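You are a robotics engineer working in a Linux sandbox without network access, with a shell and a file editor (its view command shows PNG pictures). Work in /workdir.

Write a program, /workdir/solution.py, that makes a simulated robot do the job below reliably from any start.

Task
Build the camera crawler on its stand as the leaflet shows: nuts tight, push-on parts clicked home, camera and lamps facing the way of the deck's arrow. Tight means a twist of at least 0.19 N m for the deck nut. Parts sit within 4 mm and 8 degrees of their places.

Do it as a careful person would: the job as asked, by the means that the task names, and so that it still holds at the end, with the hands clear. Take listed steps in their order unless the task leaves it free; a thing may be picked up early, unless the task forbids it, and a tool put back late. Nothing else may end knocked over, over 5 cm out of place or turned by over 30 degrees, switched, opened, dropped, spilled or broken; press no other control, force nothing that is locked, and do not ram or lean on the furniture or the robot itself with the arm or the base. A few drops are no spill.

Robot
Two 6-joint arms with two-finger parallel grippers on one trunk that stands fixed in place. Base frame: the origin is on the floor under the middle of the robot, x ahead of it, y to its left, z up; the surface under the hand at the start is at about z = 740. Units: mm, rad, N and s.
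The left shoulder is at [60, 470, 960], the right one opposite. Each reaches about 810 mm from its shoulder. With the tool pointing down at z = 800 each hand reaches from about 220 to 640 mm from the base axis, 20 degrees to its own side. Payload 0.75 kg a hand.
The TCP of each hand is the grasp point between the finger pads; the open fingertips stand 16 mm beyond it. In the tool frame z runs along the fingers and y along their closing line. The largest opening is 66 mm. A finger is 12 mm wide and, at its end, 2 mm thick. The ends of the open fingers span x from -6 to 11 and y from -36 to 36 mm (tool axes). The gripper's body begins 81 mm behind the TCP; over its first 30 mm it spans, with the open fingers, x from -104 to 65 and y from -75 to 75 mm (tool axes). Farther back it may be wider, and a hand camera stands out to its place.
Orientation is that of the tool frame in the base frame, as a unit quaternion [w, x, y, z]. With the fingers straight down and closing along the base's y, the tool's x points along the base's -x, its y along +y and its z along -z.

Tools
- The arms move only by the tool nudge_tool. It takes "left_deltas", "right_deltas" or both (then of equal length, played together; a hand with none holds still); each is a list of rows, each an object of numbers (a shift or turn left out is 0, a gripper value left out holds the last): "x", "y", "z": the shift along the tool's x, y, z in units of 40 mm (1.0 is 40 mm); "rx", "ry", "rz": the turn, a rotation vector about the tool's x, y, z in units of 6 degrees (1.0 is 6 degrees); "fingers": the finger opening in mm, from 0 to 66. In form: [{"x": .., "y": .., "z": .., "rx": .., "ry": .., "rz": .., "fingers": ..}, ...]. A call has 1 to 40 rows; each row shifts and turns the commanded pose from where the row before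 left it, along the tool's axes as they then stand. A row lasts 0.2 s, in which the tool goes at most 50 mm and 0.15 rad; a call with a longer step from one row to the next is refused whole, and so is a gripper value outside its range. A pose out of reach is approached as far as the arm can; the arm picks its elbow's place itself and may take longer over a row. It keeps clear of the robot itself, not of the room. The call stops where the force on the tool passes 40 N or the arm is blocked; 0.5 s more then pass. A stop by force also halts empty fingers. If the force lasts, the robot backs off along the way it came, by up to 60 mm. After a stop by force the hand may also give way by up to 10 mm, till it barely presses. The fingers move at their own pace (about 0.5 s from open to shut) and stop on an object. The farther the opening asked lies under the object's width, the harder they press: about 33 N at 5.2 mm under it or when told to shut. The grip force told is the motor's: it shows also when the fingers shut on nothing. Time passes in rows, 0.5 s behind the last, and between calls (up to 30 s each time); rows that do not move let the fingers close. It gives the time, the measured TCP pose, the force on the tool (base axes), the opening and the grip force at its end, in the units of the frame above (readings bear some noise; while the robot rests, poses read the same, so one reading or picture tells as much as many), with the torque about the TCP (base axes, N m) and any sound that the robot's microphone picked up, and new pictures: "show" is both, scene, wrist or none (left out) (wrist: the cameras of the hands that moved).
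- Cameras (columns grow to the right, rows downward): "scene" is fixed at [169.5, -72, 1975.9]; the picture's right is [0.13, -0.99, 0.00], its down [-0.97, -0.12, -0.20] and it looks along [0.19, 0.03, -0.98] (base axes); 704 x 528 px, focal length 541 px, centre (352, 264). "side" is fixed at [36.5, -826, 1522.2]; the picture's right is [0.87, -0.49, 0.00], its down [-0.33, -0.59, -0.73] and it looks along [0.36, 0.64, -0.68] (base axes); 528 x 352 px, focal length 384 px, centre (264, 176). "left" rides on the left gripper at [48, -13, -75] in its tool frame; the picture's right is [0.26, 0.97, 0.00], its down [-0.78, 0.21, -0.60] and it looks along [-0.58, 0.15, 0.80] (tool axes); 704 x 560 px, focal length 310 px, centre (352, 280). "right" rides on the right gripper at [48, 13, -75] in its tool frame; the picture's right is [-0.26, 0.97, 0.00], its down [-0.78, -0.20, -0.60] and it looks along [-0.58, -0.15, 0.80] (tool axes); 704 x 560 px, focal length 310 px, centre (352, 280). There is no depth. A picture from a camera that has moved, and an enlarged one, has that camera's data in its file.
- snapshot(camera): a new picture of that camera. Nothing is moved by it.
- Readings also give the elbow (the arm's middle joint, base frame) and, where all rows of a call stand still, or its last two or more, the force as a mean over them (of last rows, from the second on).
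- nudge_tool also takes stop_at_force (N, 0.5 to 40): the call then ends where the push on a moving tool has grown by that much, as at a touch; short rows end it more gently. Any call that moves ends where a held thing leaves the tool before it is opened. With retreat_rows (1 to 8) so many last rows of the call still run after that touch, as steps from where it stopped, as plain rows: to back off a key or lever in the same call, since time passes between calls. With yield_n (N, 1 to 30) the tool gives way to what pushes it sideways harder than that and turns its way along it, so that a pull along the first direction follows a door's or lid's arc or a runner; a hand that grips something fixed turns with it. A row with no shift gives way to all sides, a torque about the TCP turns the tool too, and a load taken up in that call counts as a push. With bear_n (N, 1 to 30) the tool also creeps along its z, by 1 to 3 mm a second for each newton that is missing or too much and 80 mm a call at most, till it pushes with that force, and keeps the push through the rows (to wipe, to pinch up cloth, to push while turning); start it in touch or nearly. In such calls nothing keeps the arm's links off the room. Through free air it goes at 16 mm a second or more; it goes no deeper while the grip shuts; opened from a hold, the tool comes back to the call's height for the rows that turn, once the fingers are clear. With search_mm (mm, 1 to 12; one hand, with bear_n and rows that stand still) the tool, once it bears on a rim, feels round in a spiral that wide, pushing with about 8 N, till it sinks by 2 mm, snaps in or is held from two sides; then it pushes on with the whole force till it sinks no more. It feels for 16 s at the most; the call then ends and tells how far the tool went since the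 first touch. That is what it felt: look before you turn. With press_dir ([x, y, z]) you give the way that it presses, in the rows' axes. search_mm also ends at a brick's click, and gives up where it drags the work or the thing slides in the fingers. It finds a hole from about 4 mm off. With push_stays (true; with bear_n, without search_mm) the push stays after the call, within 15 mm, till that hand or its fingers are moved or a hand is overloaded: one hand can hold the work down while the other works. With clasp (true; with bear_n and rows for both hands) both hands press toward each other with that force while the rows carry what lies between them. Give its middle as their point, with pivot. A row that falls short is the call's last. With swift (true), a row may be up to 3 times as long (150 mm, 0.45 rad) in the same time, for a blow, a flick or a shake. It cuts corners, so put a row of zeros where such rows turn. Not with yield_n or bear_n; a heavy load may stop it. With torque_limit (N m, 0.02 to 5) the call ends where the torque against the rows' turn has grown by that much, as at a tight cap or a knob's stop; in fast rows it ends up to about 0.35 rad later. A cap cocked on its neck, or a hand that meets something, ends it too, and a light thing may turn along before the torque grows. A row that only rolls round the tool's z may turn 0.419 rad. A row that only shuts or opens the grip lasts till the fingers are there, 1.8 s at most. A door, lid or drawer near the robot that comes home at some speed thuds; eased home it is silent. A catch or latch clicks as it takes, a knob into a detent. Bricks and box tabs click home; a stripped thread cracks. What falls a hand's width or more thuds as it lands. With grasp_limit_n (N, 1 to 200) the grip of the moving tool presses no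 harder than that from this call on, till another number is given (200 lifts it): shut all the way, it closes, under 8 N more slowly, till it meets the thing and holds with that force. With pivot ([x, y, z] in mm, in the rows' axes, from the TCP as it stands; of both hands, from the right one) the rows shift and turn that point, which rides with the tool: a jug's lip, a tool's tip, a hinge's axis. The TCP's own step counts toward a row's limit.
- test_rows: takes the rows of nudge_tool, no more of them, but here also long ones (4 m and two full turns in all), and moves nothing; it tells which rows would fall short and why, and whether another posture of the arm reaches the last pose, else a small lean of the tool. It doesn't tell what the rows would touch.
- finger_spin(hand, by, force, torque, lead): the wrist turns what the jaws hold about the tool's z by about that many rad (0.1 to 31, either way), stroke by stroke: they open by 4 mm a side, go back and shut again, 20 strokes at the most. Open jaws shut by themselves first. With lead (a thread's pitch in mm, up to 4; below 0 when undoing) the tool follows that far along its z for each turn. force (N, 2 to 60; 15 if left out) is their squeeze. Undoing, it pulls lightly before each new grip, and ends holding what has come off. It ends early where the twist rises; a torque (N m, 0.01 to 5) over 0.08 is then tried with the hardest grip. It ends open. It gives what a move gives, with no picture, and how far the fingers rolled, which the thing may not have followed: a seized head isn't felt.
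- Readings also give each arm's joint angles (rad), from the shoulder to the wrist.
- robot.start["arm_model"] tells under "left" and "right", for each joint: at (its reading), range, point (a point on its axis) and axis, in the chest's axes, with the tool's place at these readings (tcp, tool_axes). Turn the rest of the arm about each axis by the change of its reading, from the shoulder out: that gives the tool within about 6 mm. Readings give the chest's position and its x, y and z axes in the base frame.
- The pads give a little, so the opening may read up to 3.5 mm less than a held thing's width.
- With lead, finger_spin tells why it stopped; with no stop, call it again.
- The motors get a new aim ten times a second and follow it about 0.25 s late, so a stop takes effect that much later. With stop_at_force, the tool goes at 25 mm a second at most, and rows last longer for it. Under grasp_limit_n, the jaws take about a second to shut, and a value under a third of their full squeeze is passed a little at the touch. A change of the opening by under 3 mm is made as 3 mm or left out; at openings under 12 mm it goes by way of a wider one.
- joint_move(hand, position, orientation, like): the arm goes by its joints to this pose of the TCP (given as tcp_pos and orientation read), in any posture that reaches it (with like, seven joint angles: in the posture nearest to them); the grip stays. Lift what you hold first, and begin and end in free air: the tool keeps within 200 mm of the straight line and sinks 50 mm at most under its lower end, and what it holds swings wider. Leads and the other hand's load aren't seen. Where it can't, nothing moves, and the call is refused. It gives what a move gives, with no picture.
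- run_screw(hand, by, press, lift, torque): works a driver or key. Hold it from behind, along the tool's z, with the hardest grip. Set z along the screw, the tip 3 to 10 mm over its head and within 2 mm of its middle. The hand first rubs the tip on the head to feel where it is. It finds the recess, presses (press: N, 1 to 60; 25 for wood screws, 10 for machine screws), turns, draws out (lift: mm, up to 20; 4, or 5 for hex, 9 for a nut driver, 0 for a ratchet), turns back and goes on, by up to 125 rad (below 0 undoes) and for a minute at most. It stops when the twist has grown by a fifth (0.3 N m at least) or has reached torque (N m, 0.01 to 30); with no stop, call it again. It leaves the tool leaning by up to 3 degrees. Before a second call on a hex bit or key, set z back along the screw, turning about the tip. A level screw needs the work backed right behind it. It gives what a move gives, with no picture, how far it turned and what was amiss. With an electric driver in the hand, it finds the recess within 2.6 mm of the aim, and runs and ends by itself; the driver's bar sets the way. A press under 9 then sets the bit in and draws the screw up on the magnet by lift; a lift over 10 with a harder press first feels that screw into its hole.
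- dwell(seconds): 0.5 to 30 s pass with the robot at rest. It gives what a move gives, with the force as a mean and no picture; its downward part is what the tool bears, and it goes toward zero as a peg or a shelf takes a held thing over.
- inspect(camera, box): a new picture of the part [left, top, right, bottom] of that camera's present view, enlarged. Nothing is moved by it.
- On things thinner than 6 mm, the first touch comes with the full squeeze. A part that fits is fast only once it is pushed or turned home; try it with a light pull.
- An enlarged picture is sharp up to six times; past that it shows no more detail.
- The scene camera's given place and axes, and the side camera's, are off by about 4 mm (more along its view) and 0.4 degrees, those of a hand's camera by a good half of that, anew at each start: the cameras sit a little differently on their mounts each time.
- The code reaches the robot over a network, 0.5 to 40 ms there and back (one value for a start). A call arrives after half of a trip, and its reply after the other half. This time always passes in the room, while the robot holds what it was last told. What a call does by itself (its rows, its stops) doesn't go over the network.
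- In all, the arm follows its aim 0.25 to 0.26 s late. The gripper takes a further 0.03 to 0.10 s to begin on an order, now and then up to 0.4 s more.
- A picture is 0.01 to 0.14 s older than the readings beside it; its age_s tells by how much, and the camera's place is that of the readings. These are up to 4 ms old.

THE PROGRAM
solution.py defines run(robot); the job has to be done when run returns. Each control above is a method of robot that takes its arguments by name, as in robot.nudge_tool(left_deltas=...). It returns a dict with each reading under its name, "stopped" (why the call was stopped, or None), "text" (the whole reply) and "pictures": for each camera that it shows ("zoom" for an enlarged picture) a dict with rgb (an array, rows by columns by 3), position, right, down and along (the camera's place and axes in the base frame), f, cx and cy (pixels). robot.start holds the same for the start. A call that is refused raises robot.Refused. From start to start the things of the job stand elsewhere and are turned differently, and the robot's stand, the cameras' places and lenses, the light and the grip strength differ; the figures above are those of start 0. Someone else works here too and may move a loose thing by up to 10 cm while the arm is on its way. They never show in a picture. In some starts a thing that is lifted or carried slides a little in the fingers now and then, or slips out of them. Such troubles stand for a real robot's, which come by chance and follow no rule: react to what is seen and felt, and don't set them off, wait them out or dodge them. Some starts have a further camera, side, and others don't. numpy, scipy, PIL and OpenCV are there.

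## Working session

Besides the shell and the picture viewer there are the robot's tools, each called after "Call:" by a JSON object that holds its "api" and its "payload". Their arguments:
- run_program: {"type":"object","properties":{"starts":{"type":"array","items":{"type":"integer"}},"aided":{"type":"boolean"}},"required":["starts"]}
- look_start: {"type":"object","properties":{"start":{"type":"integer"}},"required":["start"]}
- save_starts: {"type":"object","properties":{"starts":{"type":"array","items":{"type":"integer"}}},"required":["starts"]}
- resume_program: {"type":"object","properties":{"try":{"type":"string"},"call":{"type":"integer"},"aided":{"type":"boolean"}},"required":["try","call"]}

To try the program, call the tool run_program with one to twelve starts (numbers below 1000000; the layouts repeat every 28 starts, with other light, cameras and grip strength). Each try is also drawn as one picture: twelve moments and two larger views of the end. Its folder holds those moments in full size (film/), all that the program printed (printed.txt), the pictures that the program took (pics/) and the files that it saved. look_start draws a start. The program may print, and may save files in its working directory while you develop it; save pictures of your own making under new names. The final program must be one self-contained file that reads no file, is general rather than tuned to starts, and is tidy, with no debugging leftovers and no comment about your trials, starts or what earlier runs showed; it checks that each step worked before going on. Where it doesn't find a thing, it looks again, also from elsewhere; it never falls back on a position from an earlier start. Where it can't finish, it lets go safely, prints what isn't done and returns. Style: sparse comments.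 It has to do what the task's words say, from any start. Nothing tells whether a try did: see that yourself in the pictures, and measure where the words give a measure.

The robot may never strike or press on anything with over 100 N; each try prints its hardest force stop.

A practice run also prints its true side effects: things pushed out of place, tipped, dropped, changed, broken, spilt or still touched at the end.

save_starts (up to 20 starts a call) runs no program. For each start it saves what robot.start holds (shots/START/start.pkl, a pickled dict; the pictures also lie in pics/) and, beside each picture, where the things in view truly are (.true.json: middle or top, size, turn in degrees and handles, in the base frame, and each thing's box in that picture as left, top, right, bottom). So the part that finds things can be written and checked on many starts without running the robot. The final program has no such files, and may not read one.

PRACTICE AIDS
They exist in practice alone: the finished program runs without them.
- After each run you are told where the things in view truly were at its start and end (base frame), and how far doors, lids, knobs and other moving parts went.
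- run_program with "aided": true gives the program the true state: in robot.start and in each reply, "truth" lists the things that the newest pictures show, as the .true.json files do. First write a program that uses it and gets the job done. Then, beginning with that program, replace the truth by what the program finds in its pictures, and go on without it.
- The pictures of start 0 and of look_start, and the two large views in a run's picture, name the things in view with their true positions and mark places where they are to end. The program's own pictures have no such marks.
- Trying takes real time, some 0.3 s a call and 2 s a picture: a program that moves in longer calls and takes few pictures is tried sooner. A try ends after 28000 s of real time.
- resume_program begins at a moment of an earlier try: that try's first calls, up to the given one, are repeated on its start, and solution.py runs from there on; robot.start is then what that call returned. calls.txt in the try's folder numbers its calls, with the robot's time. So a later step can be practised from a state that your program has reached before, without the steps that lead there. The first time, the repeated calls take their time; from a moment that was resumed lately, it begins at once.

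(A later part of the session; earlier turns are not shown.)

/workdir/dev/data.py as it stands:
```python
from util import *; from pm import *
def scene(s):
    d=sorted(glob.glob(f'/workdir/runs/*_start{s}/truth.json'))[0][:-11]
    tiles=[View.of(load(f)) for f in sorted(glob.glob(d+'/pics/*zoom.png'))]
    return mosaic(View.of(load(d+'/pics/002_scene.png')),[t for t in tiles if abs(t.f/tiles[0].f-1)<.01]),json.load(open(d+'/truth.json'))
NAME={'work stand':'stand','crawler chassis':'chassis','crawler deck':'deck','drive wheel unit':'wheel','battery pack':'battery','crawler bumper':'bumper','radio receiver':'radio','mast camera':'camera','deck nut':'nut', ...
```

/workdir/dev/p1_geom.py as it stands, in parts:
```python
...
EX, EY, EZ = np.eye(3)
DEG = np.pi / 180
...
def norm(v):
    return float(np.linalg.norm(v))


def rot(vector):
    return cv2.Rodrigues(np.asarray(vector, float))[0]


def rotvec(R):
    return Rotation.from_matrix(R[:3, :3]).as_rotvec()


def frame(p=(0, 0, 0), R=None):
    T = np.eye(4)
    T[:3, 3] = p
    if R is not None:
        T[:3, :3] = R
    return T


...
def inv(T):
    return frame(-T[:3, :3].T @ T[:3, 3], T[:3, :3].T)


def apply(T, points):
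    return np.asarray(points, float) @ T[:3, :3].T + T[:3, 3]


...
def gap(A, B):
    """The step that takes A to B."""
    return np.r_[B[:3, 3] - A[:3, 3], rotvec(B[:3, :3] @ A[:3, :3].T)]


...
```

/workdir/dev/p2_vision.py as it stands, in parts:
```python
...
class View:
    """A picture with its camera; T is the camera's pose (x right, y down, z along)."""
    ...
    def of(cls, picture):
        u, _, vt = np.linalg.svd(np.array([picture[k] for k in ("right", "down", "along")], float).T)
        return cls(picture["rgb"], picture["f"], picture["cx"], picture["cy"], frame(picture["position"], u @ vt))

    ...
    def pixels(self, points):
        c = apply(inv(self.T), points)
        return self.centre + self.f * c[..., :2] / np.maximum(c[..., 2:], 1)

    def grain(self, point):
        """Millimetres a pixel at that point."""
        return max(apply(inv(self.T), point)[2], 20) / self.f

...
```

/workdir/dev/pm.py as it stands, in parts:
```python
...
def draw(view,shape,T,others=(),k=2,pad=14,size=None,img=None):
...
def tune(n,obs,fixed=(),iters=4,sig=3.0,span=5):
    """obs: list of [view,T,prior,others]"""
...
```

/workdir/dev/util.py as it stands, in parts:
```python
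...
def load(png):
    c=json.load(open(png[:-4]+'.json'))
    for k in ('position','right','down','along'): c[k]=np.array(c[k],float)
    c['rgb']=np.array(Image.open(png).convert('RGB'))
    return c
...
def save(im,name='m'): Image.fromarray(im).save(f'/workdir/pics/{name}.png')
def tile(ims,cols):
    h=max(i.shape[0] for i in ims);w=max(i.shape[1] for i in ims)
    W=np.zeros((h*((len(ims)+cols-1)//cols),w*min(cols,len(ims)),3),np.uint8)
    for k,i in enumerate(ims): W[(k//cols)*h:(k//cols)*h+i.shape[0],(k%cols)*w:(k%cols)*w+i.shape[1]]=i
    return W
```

View /workdir/pics/m.png

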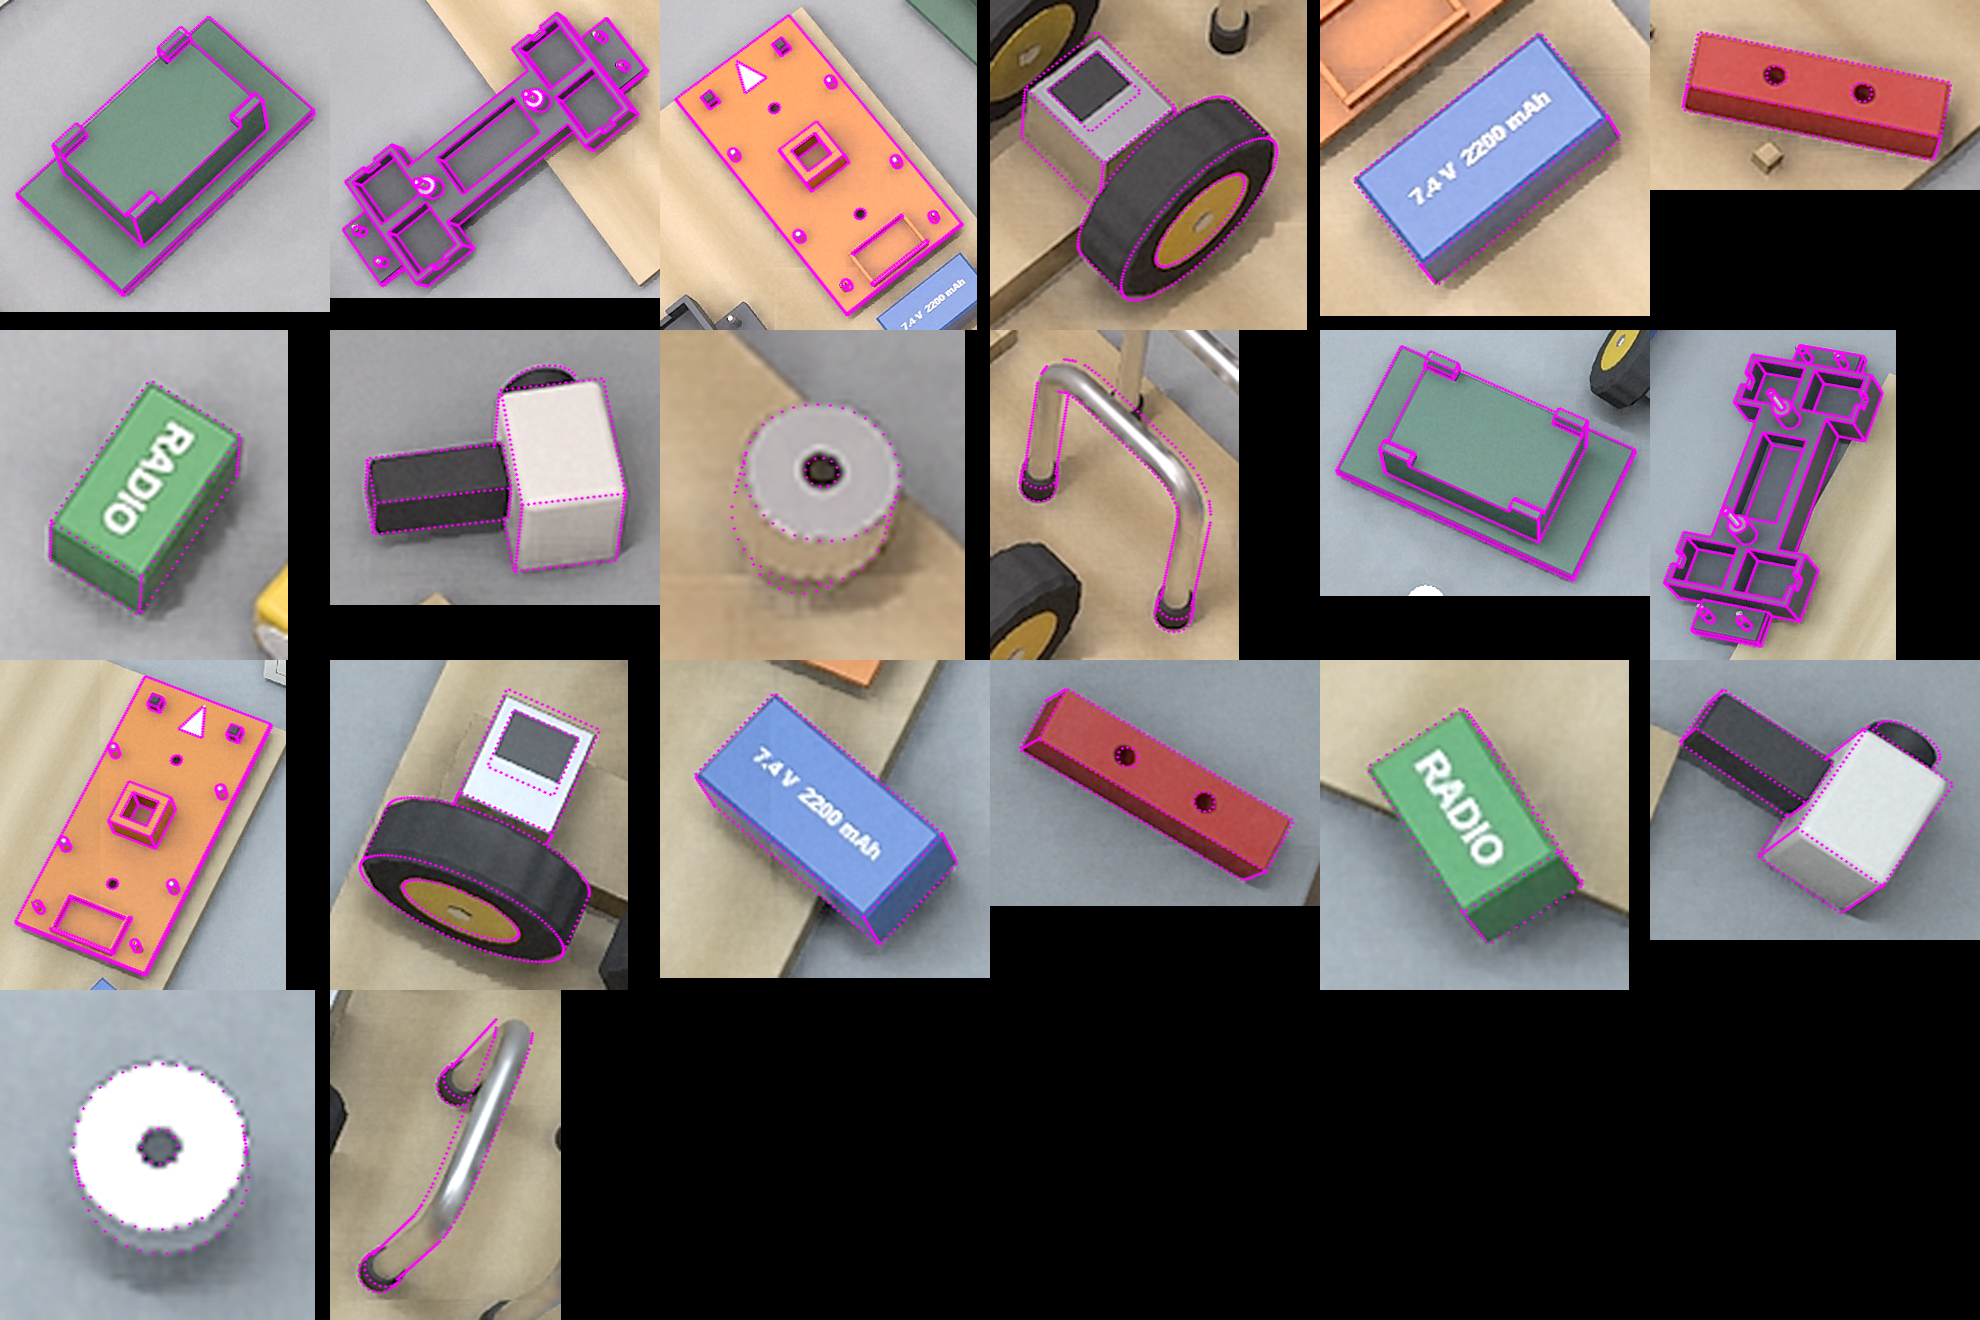

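```bash
cd /workdir; cat > dev/p3_kin.py <<'EOF'


# ---------------------------------------------------------------- kinematics

SIDES = {"left": 1, "right": -1}
UPPER, ELBOW_BEND, FOREARM, HAND = 305.85, 0.19595, 300.0, 199.7
LOWEST = np.array([-3.05, -1.81, 0.035, -3.05, -1.83, -3.05])
HIGHEST = np.array([3.05, 1.22, 3.1, 3.05, 2.19, 3.05])


def shoulder(side):
    return np.array([60.0, 470.0 * SIDES[side], 960.0])


def chain(side, q):
    """The tool's pose and each joint's point and axis; all joints count as the right arm's do."""
    R1 = rot(EZ * q[0])
    elbow = shoulder(side) + R1 @ rot(EY * (q[1] + ELBOW_BEND))[:, 2] * UPPER
    R3 = R1 @ rot(EY * (q[1] + q[2]))
    wrist = elbow + R3[:, 2] * FOREARM
    R5 = R3 @ rot(EZ * q[3]) @ rot(EY * q[4])
    points = np.array([shoulder(side), shoulder(side), elbow, wrist, wrist, wrist])
    axes = np.array([EZ, R1[:, 1], R1[:, 1], R3[:, 2], R5[:, 1], R5[:, 2]])
    return frame(wrist + R5[:, 2] * HAND, R5 @ rot(EZ * q[5])), points, axes


def forward(side, q):
    return chain(side, q)[0]


def jacobian(side, q):
    T, points, axes = chain(side, q)
    return np.c_[np.cross(axes, T[:3, 3] - points), axes].T


def inverse(side, T):
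    """Joint angles, elbow up and wrist bent down, for one pose or a stack of them; nan out of reach."""
    w = T[..., :3, 3] - HAND * T[..., :3, 2] - shoulder(side)
    flat, d = np.hypot(w[..., 0], w[..., 1]), np.linalg.norm(w, axis=-1)
    c = (d ** 2 - UPPER ** 2 - FOREARM ** 2) / (2 * UPPER * FOREARM)
    bend = np.arccos(np.where(np.abs(c) < 1, c, np.nan))
    q0 = np.arctan2(w[..., 1], w[..., 0])
    q1 = np.arctan2(flat, w[..., 2]) - np.arctan2(FOREARM * np.sin(bend), UPPER + FOREARM * np.cos(bend)) - ELBOW_BEND
    q2 = bend + ELBOW_BEND
    s0, c0, s, c = np.sin(q0), np.cos(q0), np.sin(q1 + q2), np.cos(q1 + q2)
    back = np.stack([np.stack(r, -1) for r in ((c0 * c, s0 * c, -s), (-s0, c0, 0 * s), (c0 * s, s0 * s, c))], -2)
    W = back @ T[..., :3, :3]
    return np.stack([q0, q1, q2, np.arctan2(W[..., 1, 2], W[..., 0, 2]), np.arccos(np.clip(W[..., 2, 2], -1, 1)),
                     np.arctan2(W[..., 2, 1], -W[..., 2, 0])], -1)


def row_between(A, B):
    step = inv(A) @ B
    return dict(zip(("x", "y", "z", "rx", "ry", "rz"), map(float, np.r_[step[:3, 3] / 40, rotvec(step) / (6 * DEG)])))
EOF
cat > dev/exp0.py <<'EOF'
import pickle, json, time
np.set_printoptions(precision=2, suppress=True, linewidth=200)
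def outward(h, p, tilt=0., spin=0.):
    az = np.arctan2(p[1] - shoulder(h)[1], p[0] - shoulder(h)[0])
    return frame(p, rot(EZ*az) @ rot(EY*(np.pi - tilt*DEG)) @ rot(EZ*spin*DEG))
def rpose(r, h):
    q = r[h + "_orientation"]; return frame(r[h + "_tcp_pos"], Rotation.from_quat([*q[1:], q[0]]).as_matrix())
class Rb:
    def __init__(s, robot):
        s.robot = robot; s.r = robot.start; s.cmd = {h: rpose(s.r, h) for h in SIDES}; s.log = []
    def rows(s, h, Ts):
        out = []
        for T in Ts: out.append(row_between(s.cmd[h], T)); s.cmd[h] = T
        return out
    def send(s, h, rows, tag="", **kw):
        while rows:
            s.r = s.robot.nudge_tool(**{h + "_deltas": rows[:40]}, **kw); rows = rows[40:]
        s.log.append((tag, h, s.cmd[h], {k: v for k, v in s.r.items() if k not in ("truth", "text")}))
        return s.r
    def joints(s, h, q, fingers=None, hold=0, **kw):
        q0 = inverse(h, s.cmd[h]); n = 1
        while True:
            Ts = [forward(h, q0 + (q - q0) * i / n) for i in range(n + 1)]
            g = np.array([gap(a, b) for a, b in zip(Ts, Ts[1:])])
            if np.linalg.norm(g[:, :3], axis=1).max() < 45 and np.linalg.norm(g[:, 3:], axis=1).max() < 0.14: break
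            n += 1
        rows = s.rows(h, Ts[1:] + Ts[-1:] * hold)
        if fingers is not None:
            for x in rows: x["fingers"] = fingers
        return s.send(h, rows, **kw)
    def go(s, h, T, **kw):
        q = inverse(h, T); assert np.isfinite(q).all(), T
        return s.joints(h, q, **kw)
    def park(s, hs=SIDES):
        for h in hs: s.go(h, outward(h, [70, SIDES[h] * 210., 1050]))
    def zoom(s, cam, P, size, c=None):
        v = View.of(c or s.robot.snapshot(camera=cam)["pictures"][cam])
        w = min(v.size[0], max(v.size[0] / 6, size / v.grain(P) * v.size[0] / v.size[1])); half = v.size / v.size[0] * w / 2
        uv = np.clip(v.pixels(P), half, v.size - half)
        return s.robot.inspect(camera=cam, box=[float(x) for x in np.r_[uv - half, uv + half]])
    def dump(s): pickle.dump(s.log, open("log.pkl", "wb"))
EOF
cat dev/p1_geom.py dev/p2_vision.py dev/p3_kin.py dev/exp0.py > solution.py; cat >> solution.py <<'EOF'
def run(robot):
    b = Rb(robot); b.park()
    for h in SIDES: print(h, inverse(h, rpose(b.r, h)), b.r[h + "_joint angles"])
    h = "left"; P = np.array([620., 0, 1000])
    c = robot.snapshot(camera="scene")["pictures"]["scene"]
    for spin in (0, 90, -90, 170):
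        for f in (66, 0) if spin in (0, 170) else (66,):
            T = outward(h, P, 88, spin)
            b.go(h, T, fingers=f, hold=3, tag="grip")
            b.zoom("scene", P - T[:3, 2] * 90, 230, c)
    b.go(h, outward(h, P, 88, 0), fingers=66)
    b.go("right", outward("right", [620., -100, 1000], 80, 0), fingers=66)
    for f in (66, 44, 22, 0):
        b.r = robot.nudge_tool(left_deltas=[{"fingers": f}] * 3, right_deltas=[{"fingers": f}] * 3, show="wrist")
        print(f, b.r["left_grip_width"], b.r["right_grip_width"])
    b.park(["right"])
    T = outward(h, [490., 270, 850]); q0 = inverse(h, T)
    b.joints(h, q0, fingers=66, tag="home", show="wrist")
    for j, a in enumerate((0.004, 0.005, 0.006, 0.015, 0.015, 0.02)):
        for k, i in enumerate(list(range(1, 8)) + list(range(6, -8, -1)) + list(range(-6, 1))):
            b.joints(h, q0 + np.eye(6)[j] * a * i, tag=f"j{j}", **({"show": "wrist"} if k % 2 == 0 else {}))
    b.joints(h, q0 + np.array([.03, .03, .03, .1, .1, .1]), tag="creep")
    for i in range(10): b.joints(h, inverse(h, b.cmd[h]), tag="creep", hold=3)
    b.dump()
EOF
```

```text
(no output)
```

Call:
{"api": "run_program", "payload": {"starts": [4], "aided": true}}

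```text
start 4: the program ran to its end; ended at 197 s after 205 calls; force stops 0; side effects: none; picture: runs/008_start4/film.png
truly, at the start (base frame, mm): work stand middle [521.0, 21.0, 768.0], turned -90.0 degrees; crawler chassis middle [502.0, 465.0, 777.0], turned 170.0 degrees; drive wheel unit middle [366.0, -119.0, 768.0], turned -163.0 degrees; drive wheel unit middle [527.0, -285.0, 787.0], turned -91.0 degrees; drive wheel unit middle [619.0, -199.0, 787.0], turned -91.0 degrees; drive wheel unit middle [617.0, -287.0, 787.0], turned -91.0 degrees; battery pack middle [410.0, 216.0, 762.0], turned 84.0 degrees; crawler bumper middle [783.0, -473.0, 750.0], turned -118.0 degrees; crawler bumper middle [340.0, -366.0, 759.0], turned -96.0 degrees; crawler deck middle [555.0, 243.0, 769.0], turned -2.0 degrees; roll bar middle [514.0, -359.0, 799.0], turned -1.0 degrees; roll bar middle [513.0, -405.0, 799.0], turned -1.0 degrees; radio receiver middle [419.0, 132.0, 752.0], turned -83.0 degrees; mast camera middle [584.0, -488.0, 760.0], turned -139.0 degrees; deck nut middle [401.0, -11.0, 752.0], turned -12.0 degrees; deck nut middle [377.0, -280.0, 761.0], turned -55.0 degrees
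truly, at the end (base frame, mm): work stand middle [521.0, 21.0, 768.0], turned -90.0 degrees; crawler chassis middle [502.0, 465.0, 777.0], turned 170.0 degrees; drive wheel unit middle [366.0, -119.0, 768.0], turned -163.0 degrees; drive wheel unit middle [527.0, -285.0, 787.0], turned -91.0 degrees; drive wheel unit middle [619.0, -199.0, 787.0], turned -91.0 degrees; drive wheel unit middle [617.0, -287.0, 787.0], turned -91.0 degrees; battery pack middle [410.0, 216.0, 762.0], turned 84.0 degrees; crawler bumper middle [783.0, -473.0, 750.0], turned -118.0 degrees; crawler bumper middle [340.0, -366.0, 759.0], turned -96.0 degrees; crawler deck middle [555.0, 243.0, 769.0], turned -2.0 degrees; roll bar middle [514.0, -359.0, 799.0], turned -1.0 degrees; roll bar middle [513.0, -405.0, 799.0], turned -1.0 degrees; radio receiver middle [419.0, 132.0, 752.0], turned -83.0 degrees; mast camera middle [584.0, -488.0, 760.0], turned -139.0 degrees; deck nut middle [401.0, -11.0, 752.0], turned -12.0 degrees; deck nut middle [377.0, -280.0, 761.0], turned -55.0 degrees
left [-1.55 -0.32  1.94  0.01  1.52 -0.03] [1.546, -0.321, 0.0, 1.939, -0.014, 1.524, 0.026]
right [ 1.53 -0.32  1.95 -0.01  1.51  0.01] [1.534, -0.323, 0.0, 1.95, -0.014, 1.511, 0.012]
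66 65.7 66.1
44 43.7 44.1
22 21.7 22.0
0 0.0 0.0
```

```bash
cd /workdir
cat > dev/t3.py <<'EOF'
import sys,pickle; sys.path.insert(0,'dev')
from data import *
exec(open('dev/p3_kin.py').read()); exec(open('dev/exp0.py').read())
log=pickle.load(open('runs/008_start4/log.pkl','rb'))
fs=sorted(glob.glob('runs/008_start4/pics/*zoom.png')); G=[l for l in log if l[0]=='grip']; ims=[]
for f,l in zip(fs,G):
    v=View.of(load(f)); T=rpose(l[3],'left'); up=np.abs(T[2,:2]).argmax(); ax=1-up
    Z,X=np.meshgrid(np.arange(-210,40,.4),np.arange(115,-115,-.4))
    P=np.zeros(Z.shape+(3,)); P[...,2]=Z; P[...,ax]=X
    uv=(v.pixels(apply(T,P))-.5).astype(np.float32); o=cv2.remap(v.rgb,uv[...,0],uv[...,1],cv2.INTER_CUBIC)
    o=(255*(o/255.)**.7).astype(np.uint8)
    for z in range(-200,40,20): u=int((z+210)/.4); cv2.line(o,(u,0),(u,8),(0,255,255)); cv2.putText(o,str(z),(u-12,20),0,0.35,(0,255,255))
    for x in range(-100,110,20): w=int((115-x)/.4); cv2.line(o,(0,w),(8,w),(0,255,255)); cv2.putText(o,'xy'[ax]+str(x),(10,w+4),0,0.35,(0,255,255))
    cv2.circle(o,(int(210/.4),int(115/.4)),3,(255,0,0),-1); ims.append(o)
save(tile(ims,3))
for j in range(6):
    L=[l for l in log if l[0]==f'j{j}']; print('joint',j)
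    qc=np.array([inverse('left',l[2]) for l in L]); qm=np.array([inverse('left',rpose(l[3],'left')) for l in L])
    tau=np.array([jacobian('left',q).T@np.r_[np.array(l[3]['left_ft_force'])/1000,l[3]['left_wrist_torque']] for q,l in zip(qm,L)])
    q0=qc[-1,j]
    print(' cmd',' '.join(f'{x:4.0f}' for x in (qc[:,j]-q0)*1000)); print(' mea',' '.join(f'{x:4.0f}' for x in (qm[:,j]-q0)*1000)); print(' tau',' '.join(f'{x:4.0f}' for x in tau[:,j]*100))
for l in [l for l in log if l[0]=='creep'][::2]:
    q=inverse('left',rpose(l[3],'left')); print((inverse('left',l[2])-q)*1000,jacobian('left',q).T@np.r_[np.array(l[3]['left_ft_force'])/1000,l[3]['left_wrist_torque']])
EOF
python3 dev/t3.py
```

```text
joint 0
 cmd    4    8   12   16   20   24   28   24   20   16   12    8    4    0   -4   -8  -12  -16  -20  -24  -28  -24  -20  -16  -12   -8   -4    0
 mea -242 -242 -241 -242 -242 -240 -237 -237 -236 -237 -237 -236 -239 -245 -245 -250 -252 -255 -260 -261 -264 -264 -265 -264 -259 -259 -254 -253
 tau    9  -72  -11  -30  -35  -80  -15   14   13   14   28    1   47   56   24   13   34   -4  -16   52   56  -57  -33  -47    8   21  -21   -2
joint 1
 cmd    5   10   15   20   25   30   35   30   25   20   15   10    5    0   -5  -10  -15  -20  -25  -30  -35  -30  -25  -20  -15  -10   -5    0
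 mea  180  181  183  185  187  189  193  193  191  193  193  191  193  192  192  192  192  190  192  191  190  191  190  191  190  191  190  191
 tau -179 -265 -290 -214 -306 -212 -300  -59  -38   55  122    2  182   45  190   94  187  225  189  157  195  -43   69  -31 -105    3 -109 -166
joint 2
 cmd    6   12   18   24   30   36   42   36   30   24   18   12    6    0   -6  -12  -18  -24  -30  -36  -42  -36  -30  -24  -18  -12   -6    0
 mea   -0   -8  -17  -28  -39  -46  -57  -58  -52  -44  -30  -25   -6    2    8   17   24   32   42   51   57   57   58   51   41   27   23   18
 tau  -37  -25  -56  -40  -45  -70  -16  -51  -11  -43   41   60  142  122  132  170  129  135  144  111  136  140  168  157   99    8   60   21
joint 3
 cmd   15   30   45   60   75   90  105   90   75   60   45   30   15    0  -15  -30  -45  -60  -75  -90 -105  -90  -75  -60  -45  -30  -15    0
 mea 3044 3039 3022 3009 3003 2995 2985 2989 2991 3005 3024 3033 3038 3045 3049 3058 3057 3056 3061 3058 3059 3062 3062 3058 3046 3038 3026 3017
 tau    2  -12    1  -16   -4   -7  -24  -10  -12   -3   -9  -10    6   -8   -5  -13  -14    4    1    9   -8  -18   19   14   -9    6    2   -5
joint 4
 cmd   15   30   45   60   75   90  105   90   75   60   45   30   15    0  -15  -30  -45  -60  -75  -90 -105  -90  -75  -60  -45  -30  -15    0
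 mea  143  130  120  108   96   83   69   74   91  105  118  128  134  149  159  172  184  204  208  220  231  229  215  201  191  179  168  155
 tau  -23  -53  -18    8   -8   76   17   -7  -11  -10   47   32  -50  -14  -48    1   -4   53   50  -38    4   26   76    0   14   15    4  -44
joint 5
 cmd   20   40   60   80  100  120  140  120  100   80   60   40   20    0  -20  -40  -60  -80 -100 -120 -140 -120 -100  -80  -60  -40  -20    0
 mea 2498 2517 2541 2561 2575 2600 2619 2609 2592 2568 2553 2535 2505 2492 2467 2453 2430 2411 2387 2371 2350 2359 2376 2399 2418 2438 2463 2480
 tau  -12   -7   -7   -5   -8   -5  -12    9   10    6    7    8    6    6    7    7    4    9    6    6    9   -6   -8  -10   -7   -5  -10  -12
[  272.88  -214.62   160.8  -2956.61   195.46 -2468.14] [-0.14 -2.21  0.03 -0.09  1.27 -0.11]
[  272.9   -214.78   162.01 -2955.33   198.75 -2470.3 ] [-0.16 -2.52 -0.39 -0.08  1.27 -0.11]
[  272.8   -215.24   163.33 -2955.38   199.61 -2470.3 ] [ 0.33 -2.49 -0.43 -0.2   1.25 -0.12]
[  271.54  -216.99   165.16 -2959.94   197.62 -2467.03] [ 0.87 -1.62 -0.02 -0.31  0.95 -0.09]
[  272.85  -218.49   167.24 -2954.73   197.66 -2471.67] [-0.5  -2.12 -0.51  0.08  0.98 -0.08]
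[  272.73  -218.92   167.7  -2954.86   197.7  -2471.55] [-0.19 -1.82 -0.27 -0.01  0.89 -0.08]
```

View /workdir/pics/m.png

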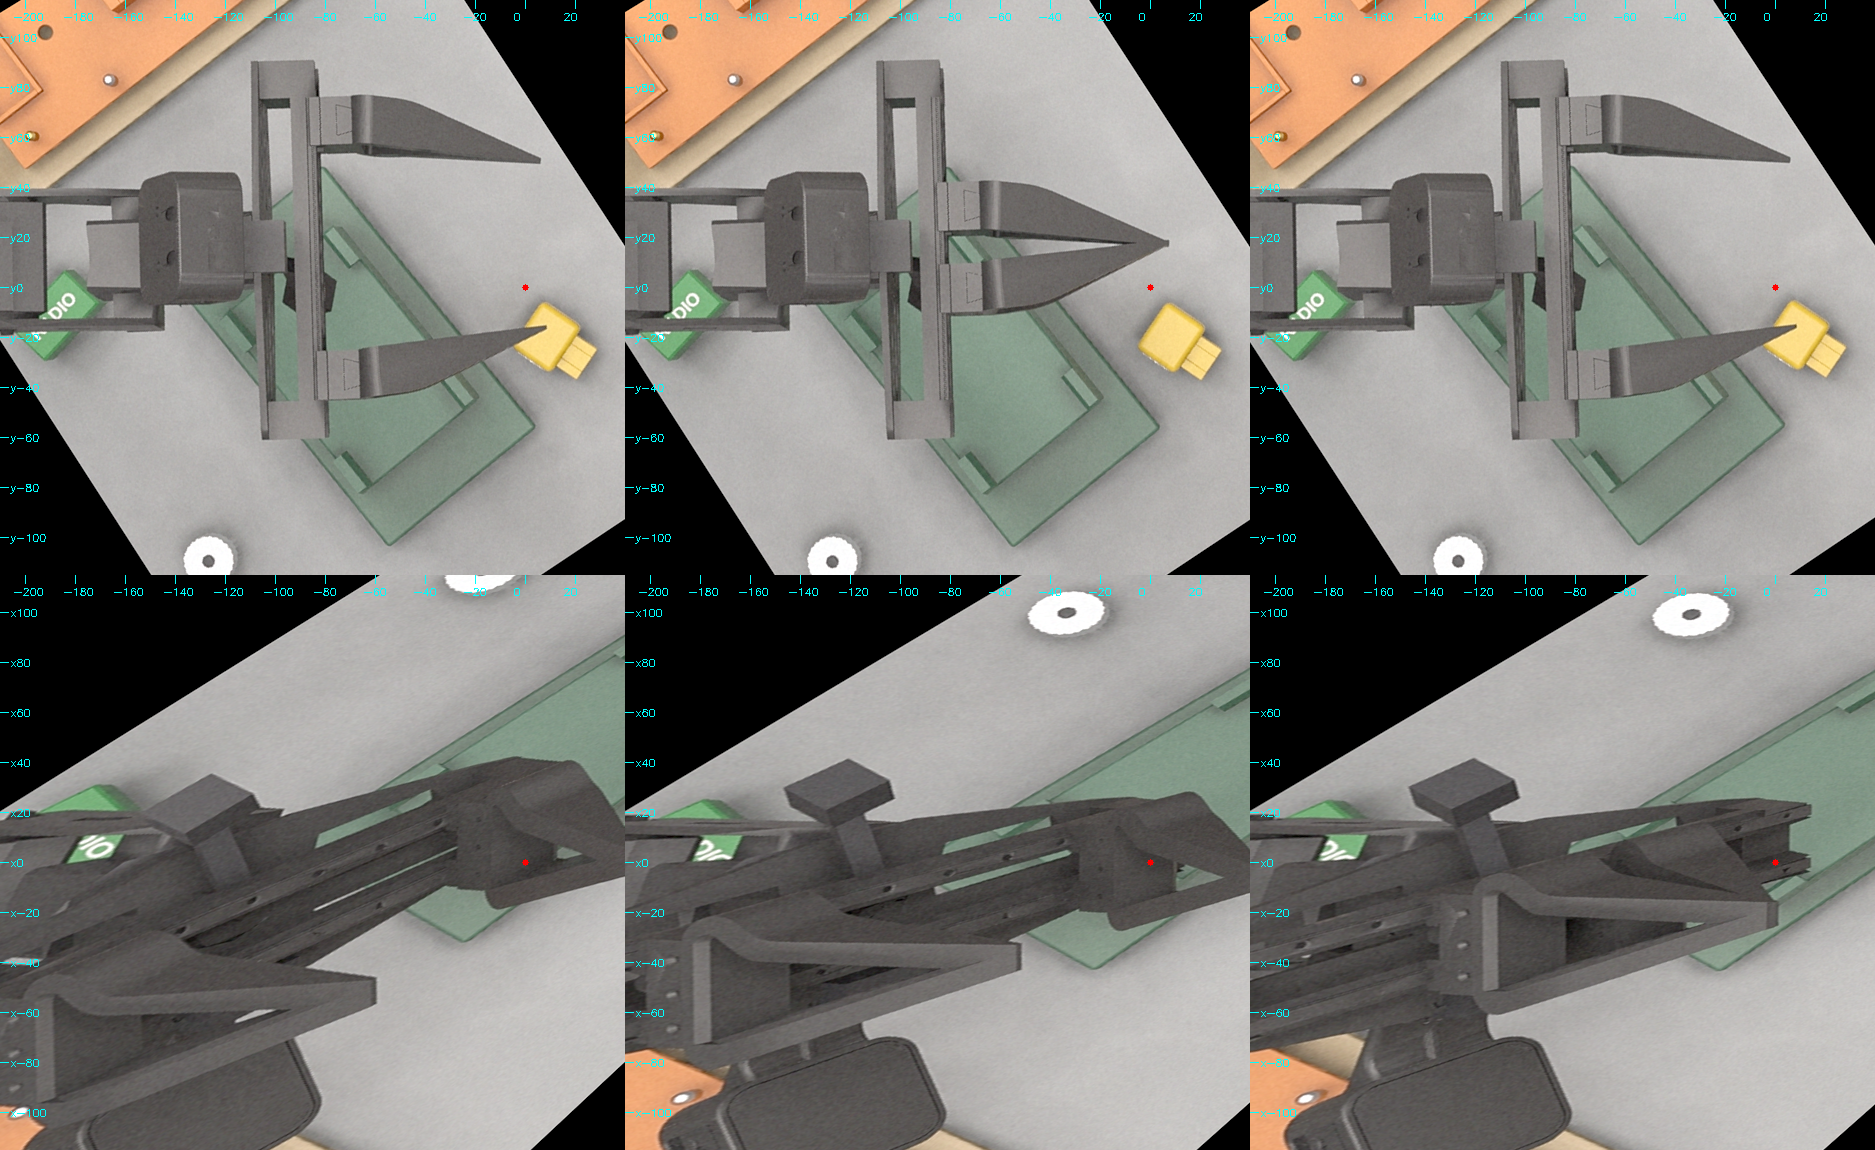

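```bash
cd /workdir
cat dev/p1_geom.py dev/p2_vision.py dev/p3_kin.py dev/exp0.py > solution.py; cat >> solution.py <<'EOF'
def run(robot):
    b = Rb(robot); b.park()
    h = "left"; P = np.array([520., 130, 1380])
    c = robot.snapshot(camera="scene")["pictures"]["scene"]
    for spin in (0, 90, -90, -170):
        for f in (0,) if spin in (90, -170) else (66,):
            T = outward(h, P, 88, spin)
            b.go(h, T, fingers=f, hold=3, tag="grip"); print(inverse(h, T), gap(T, rpose(b.r, h)))
            b.zoom("scene", P - T[:3, 2] * 90, 230, c)
    T = outward(h, [490., 270, 850]); q0 = inverse(h, T)
    b.joints(h, q0, fingers=66, tag="home", show="wrist")
    for j, a in enumerate((0.004, 0.005, 0.006, 0.015, 0.015, 0.02)):
        for k, i in enumerate(list(range(1, 8)) + list(range(6, -8, -1)) + list(range(-6, 1))):
            b.joints(h, q0 + np.eye(6)[j] * a * i, tag=f"j{j}", **({"show": "wrist"} if k % 2 == 0 else {}))
    b.joints(h, q0 + np.array([.03, -.03, -.03, .1, .1, .1]), tag="creep")
    for i in range(10): b.joints(h, inverse(h, b.cmd[h]), tag="creep", hold=3)
    b.dump()
EOF
```

```text
(no output)
```

Call:
{"api": "run_program", "payload": {"starts": [4], "aided": true}}

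```text
start 4: the program ran to its end; ended at 164 s after 191 calls; force stops 0; side effects: none; picture: runs/009_start4/film.png
truly, at the start (base frame, mm): work stand middle [521.0, 21.0, 768.0], turned -90.0 degrees; crawler chassis middle [502.0, 465.0, 777.0], turned 170.0 degrees; drive wheel unit middle [366.0, -119.0, 768.0], turned -163.0 degrees; drive wheel unit middle [527.0, -285.0, 787.0], turned -91.0 degrees; drive wheel unit middle [619.0, -199.0, 787.0], turned -91.0 degrees; drive wheel unit middle [617.0, -287.0, 787.0], turned -91.0 degrees; battery pack middle [410.0, 216.0, 762.0], turned 84.0 degrees; crawler bumper middle [783.0, -473.0, 750.0], turned -118.0 degrees; crawler bumper middle [340.0, -366.0, 759.0], turned -96.0 degrees; crawler deck middle [555.0, 243.0, 769.0], turned -2.0 degrees; roll bar middle [514.0, -359.0, 799.0], turned -1.0 degrees; roll bar middle [513.0, -405.0, 799.0], turned -1.0 degrees; radio receiver middle [419.0, 132.0, 752.0], turned -83.0 degrees; mast camera middle [584.0, -488.0, 760.0], turned -139.0 degrees; deck nut middle [401.0, -11.0, 752.0], turned -12.0 degrees; deck nut middle [377.0, -280.0, 761.0], turned -55.0 degrees
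truly, at the end (base frame, mm): work stand middle [521.0, 21.0, 768.0], turned -90.0 degrees; crawler chassis middle [502.0, 465.0, 777.0], turned 170.0 degrees; drive wheel unit middle [366.0, -119.0, 768.0], turned -163.0 degrees; drive wheel unit middle [527.0, -285.0, 787.0], turned -91.0 degrees; drive wheel unit middle [619.0, -199.0, 787.0], turned -91.0 degrees; drive wheel unit middle [617.0, -287.0, 787.0], turned -91.0 degrees; battery pack middle [410.0, 216.0, 762.0], turned 84.0 degrees; crawler bumper middle [783.0, -473.0, 750.0], turned -118.0 degrees; crawler bumper middle [340.0, -366.0, 759.0], turned -96.0 degrees; crawler deck middle [555.0, 243.0, 769.0], turned -2.0 degrees; roll bar middle [514.0, -359.0, 799.0], turned -1.0 degrees; roll bar middle [513.0, -405.0, 799.0], turned -1.0 degrees; radio receiver middle [419.0, 132.0, 752.0], turned -83.0 degrees; mast camera middle [584.0, -488.0, 760.0], turned -139.0 degrees; deck nut middle [401.0, -11.0, 752.0], turned -12.0 degrees; deck nut middle [377.0, -280.0, 761.0], turned -55.0 degrees
[-0.64  0.16  0.92 -0.    0.52 -0.  ] [ 0.1   3.8  -5.9   0.01  0.02  0.  ]
[-0.64  0.16  0.92 -0.    0.52  1.57] [-0.2   3.7  -0.3  -0.01  0.01  0.  ]
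[-0.64  0.16  0.92 -0.    0.52 -1.57] [ 0.6  3.5  0.2 -0.   0.   0. ]
[-0.64  0.16  0.92 -0.    0.52 -2.97] [ 0.2  3.2 -0.2 -0.   0.  -0. ]
```

```bash
cd /workdir; sed -i 's/008_start4/009_start4/g; s/tile(ims,3)/tile(ims,2)/' dev/t3.py; python3 dev/t3.py
```

```text
joint 0
 cmd    4    8   12   16   20   24   28   24   20   16   12    8    4    0   -4   -8  -12  -16  -20  -24  -28  -24  -20  -16  -12   -8   -4    0
 mea   -2    5    7   11   14   23   24   24   24   21   20   15   12    4   -1   -3   -7  -11  -14  -19  -22  -23  -23  -18  -17  -11   -7   -3
 tau  -29   25   11  -49   -5  -23   -7    3   14   14   13   27   13  -21   24   -1   42   32   14   20   69  -19    7  -54    0   -2  -56  -70
joint 1
 cmd    5   10   15   20   25   30   35   30   25   20   15   10    5    0   -5  -10  -15  -20  -25  -30  -35  -30  -25  -20  -15  -10   -5    0
 mea    1    4    5   15   16   26   29   28   29   29   29   29   27   26   16   10    8    2   -5  -11  -15  -18  -18  -17  -18  -17  -13  -14
 tau -115  -17 -115  -66  -51   13  -31   27    9   -1   92   25  148  246  127  121  163  103   72   90   68   32   88   20  -86  -61  -24 -111
joint 2
 cmd    6   12   18   24   30   36   42   36   30   24   18   12    6    0   -6  -12  -18  -24  -30  -36  -42  -36  -30  -24  -18  -12   -6    0
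 mea   11   18   25   31   35   37   42   43   42   37   29   24   17   11    5   -2    1  -14  -15  -23  -33  -33  -29  -27  -14  -13   -3   -2
 tau    3 -166 -133 -155 -160 -102   25  164  219  265  120  276  282  122  287  290  163  266  248  163   80 -165 -153 -124 -173 -106  -30  -89
joint 3
 cmd   15   30   45   60   75   90  105   90   75   60   45   30   15    0  -15  -30  -45  -60  -75  -90 -105  -90  -75  -60  -45  -30  -15    0
 mea    0   16   30   39   59   76   85   77   64   48   38   16    7  -11  -25  -39  -53  -75  -82 -103 -112 -112  -91  -78  -66  -48  -35  -17
 tau    4    7   10  -18   23  -18  -10   10   -4   20    8   -0   -0   23    4   22   13    9    8    1   24  -20  -30   -6  -24    2   -8  -18
joint 4
 cmd   15   30   45   60   75   90  105   90   75   60   45   30   15    0  -15  -30  -45  -60  -75  -90 -105  -90  -75  -60  -45  -30  -15    0
 mea    9   19   37   49   69   80   97   89   80   56   45   29   21   -7  -18  -32  -48  -60  -78  -92 -108 -103  -89  -66  -57  -36  -22   -8
 tau  -41  -81  -16  -67   44   90   34   73   96  -20   51   68  151  -54   -1  -14   67   32   -6   74  -12    2  -52   19  -59   25   31  -30
joint 5
 cmd   20   40   60   80  100  120  140  120  100   80   60   40   20    0  -20  -40  -60  -80 -100 -120 -140 -120 -100  -80  -60  -40  -20    0
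 mea   23   44   62   86  100  128  142  132  119   93   71   54   29    9   -8  -30  -48  -72  -87 -111 -135 -117  -97  -82  -61  -37  -19    4
 tau   -4   -6   -8   -3  -11  -10   -7    8    9    7    5    4    6   10    8    5    8    5   10    9    7  -10   -7  -13   -9   -3   -6   -7
[  2.62 -19.43 -11.17  21.46   0.76  -1.97] [-0.06  2.03  1.16 -0.17 -0.09 -0.08]
[  1.83 -18.1   -9.37  21.19  -0.43  -0.88] [-0.48  1.84  0.87 -0.35 -0.21 -0.08]
[  2.08 -16.94  -8.75  20.9   -0.25  -0.57] [-0.23  1.86  0.46 -0.2  -0.53 -0.11]
[  1.63 -16.62  -6.66  20.54  -0.57  -2.91] [ 0.01  1.67  0.5  -0.12 -0.39 -0.07]
[  1.02 -15.04  -7.76  22.31   1.21  -2.24] [ 0.09  1.31  0.21 -0.02 -0.45 -0.04]
[  0.41 -15.2   -4.54  22.36  -1.79  -3.09] [-0.27  1.17  0.16 -0.23 -0.41 -0.05]
```

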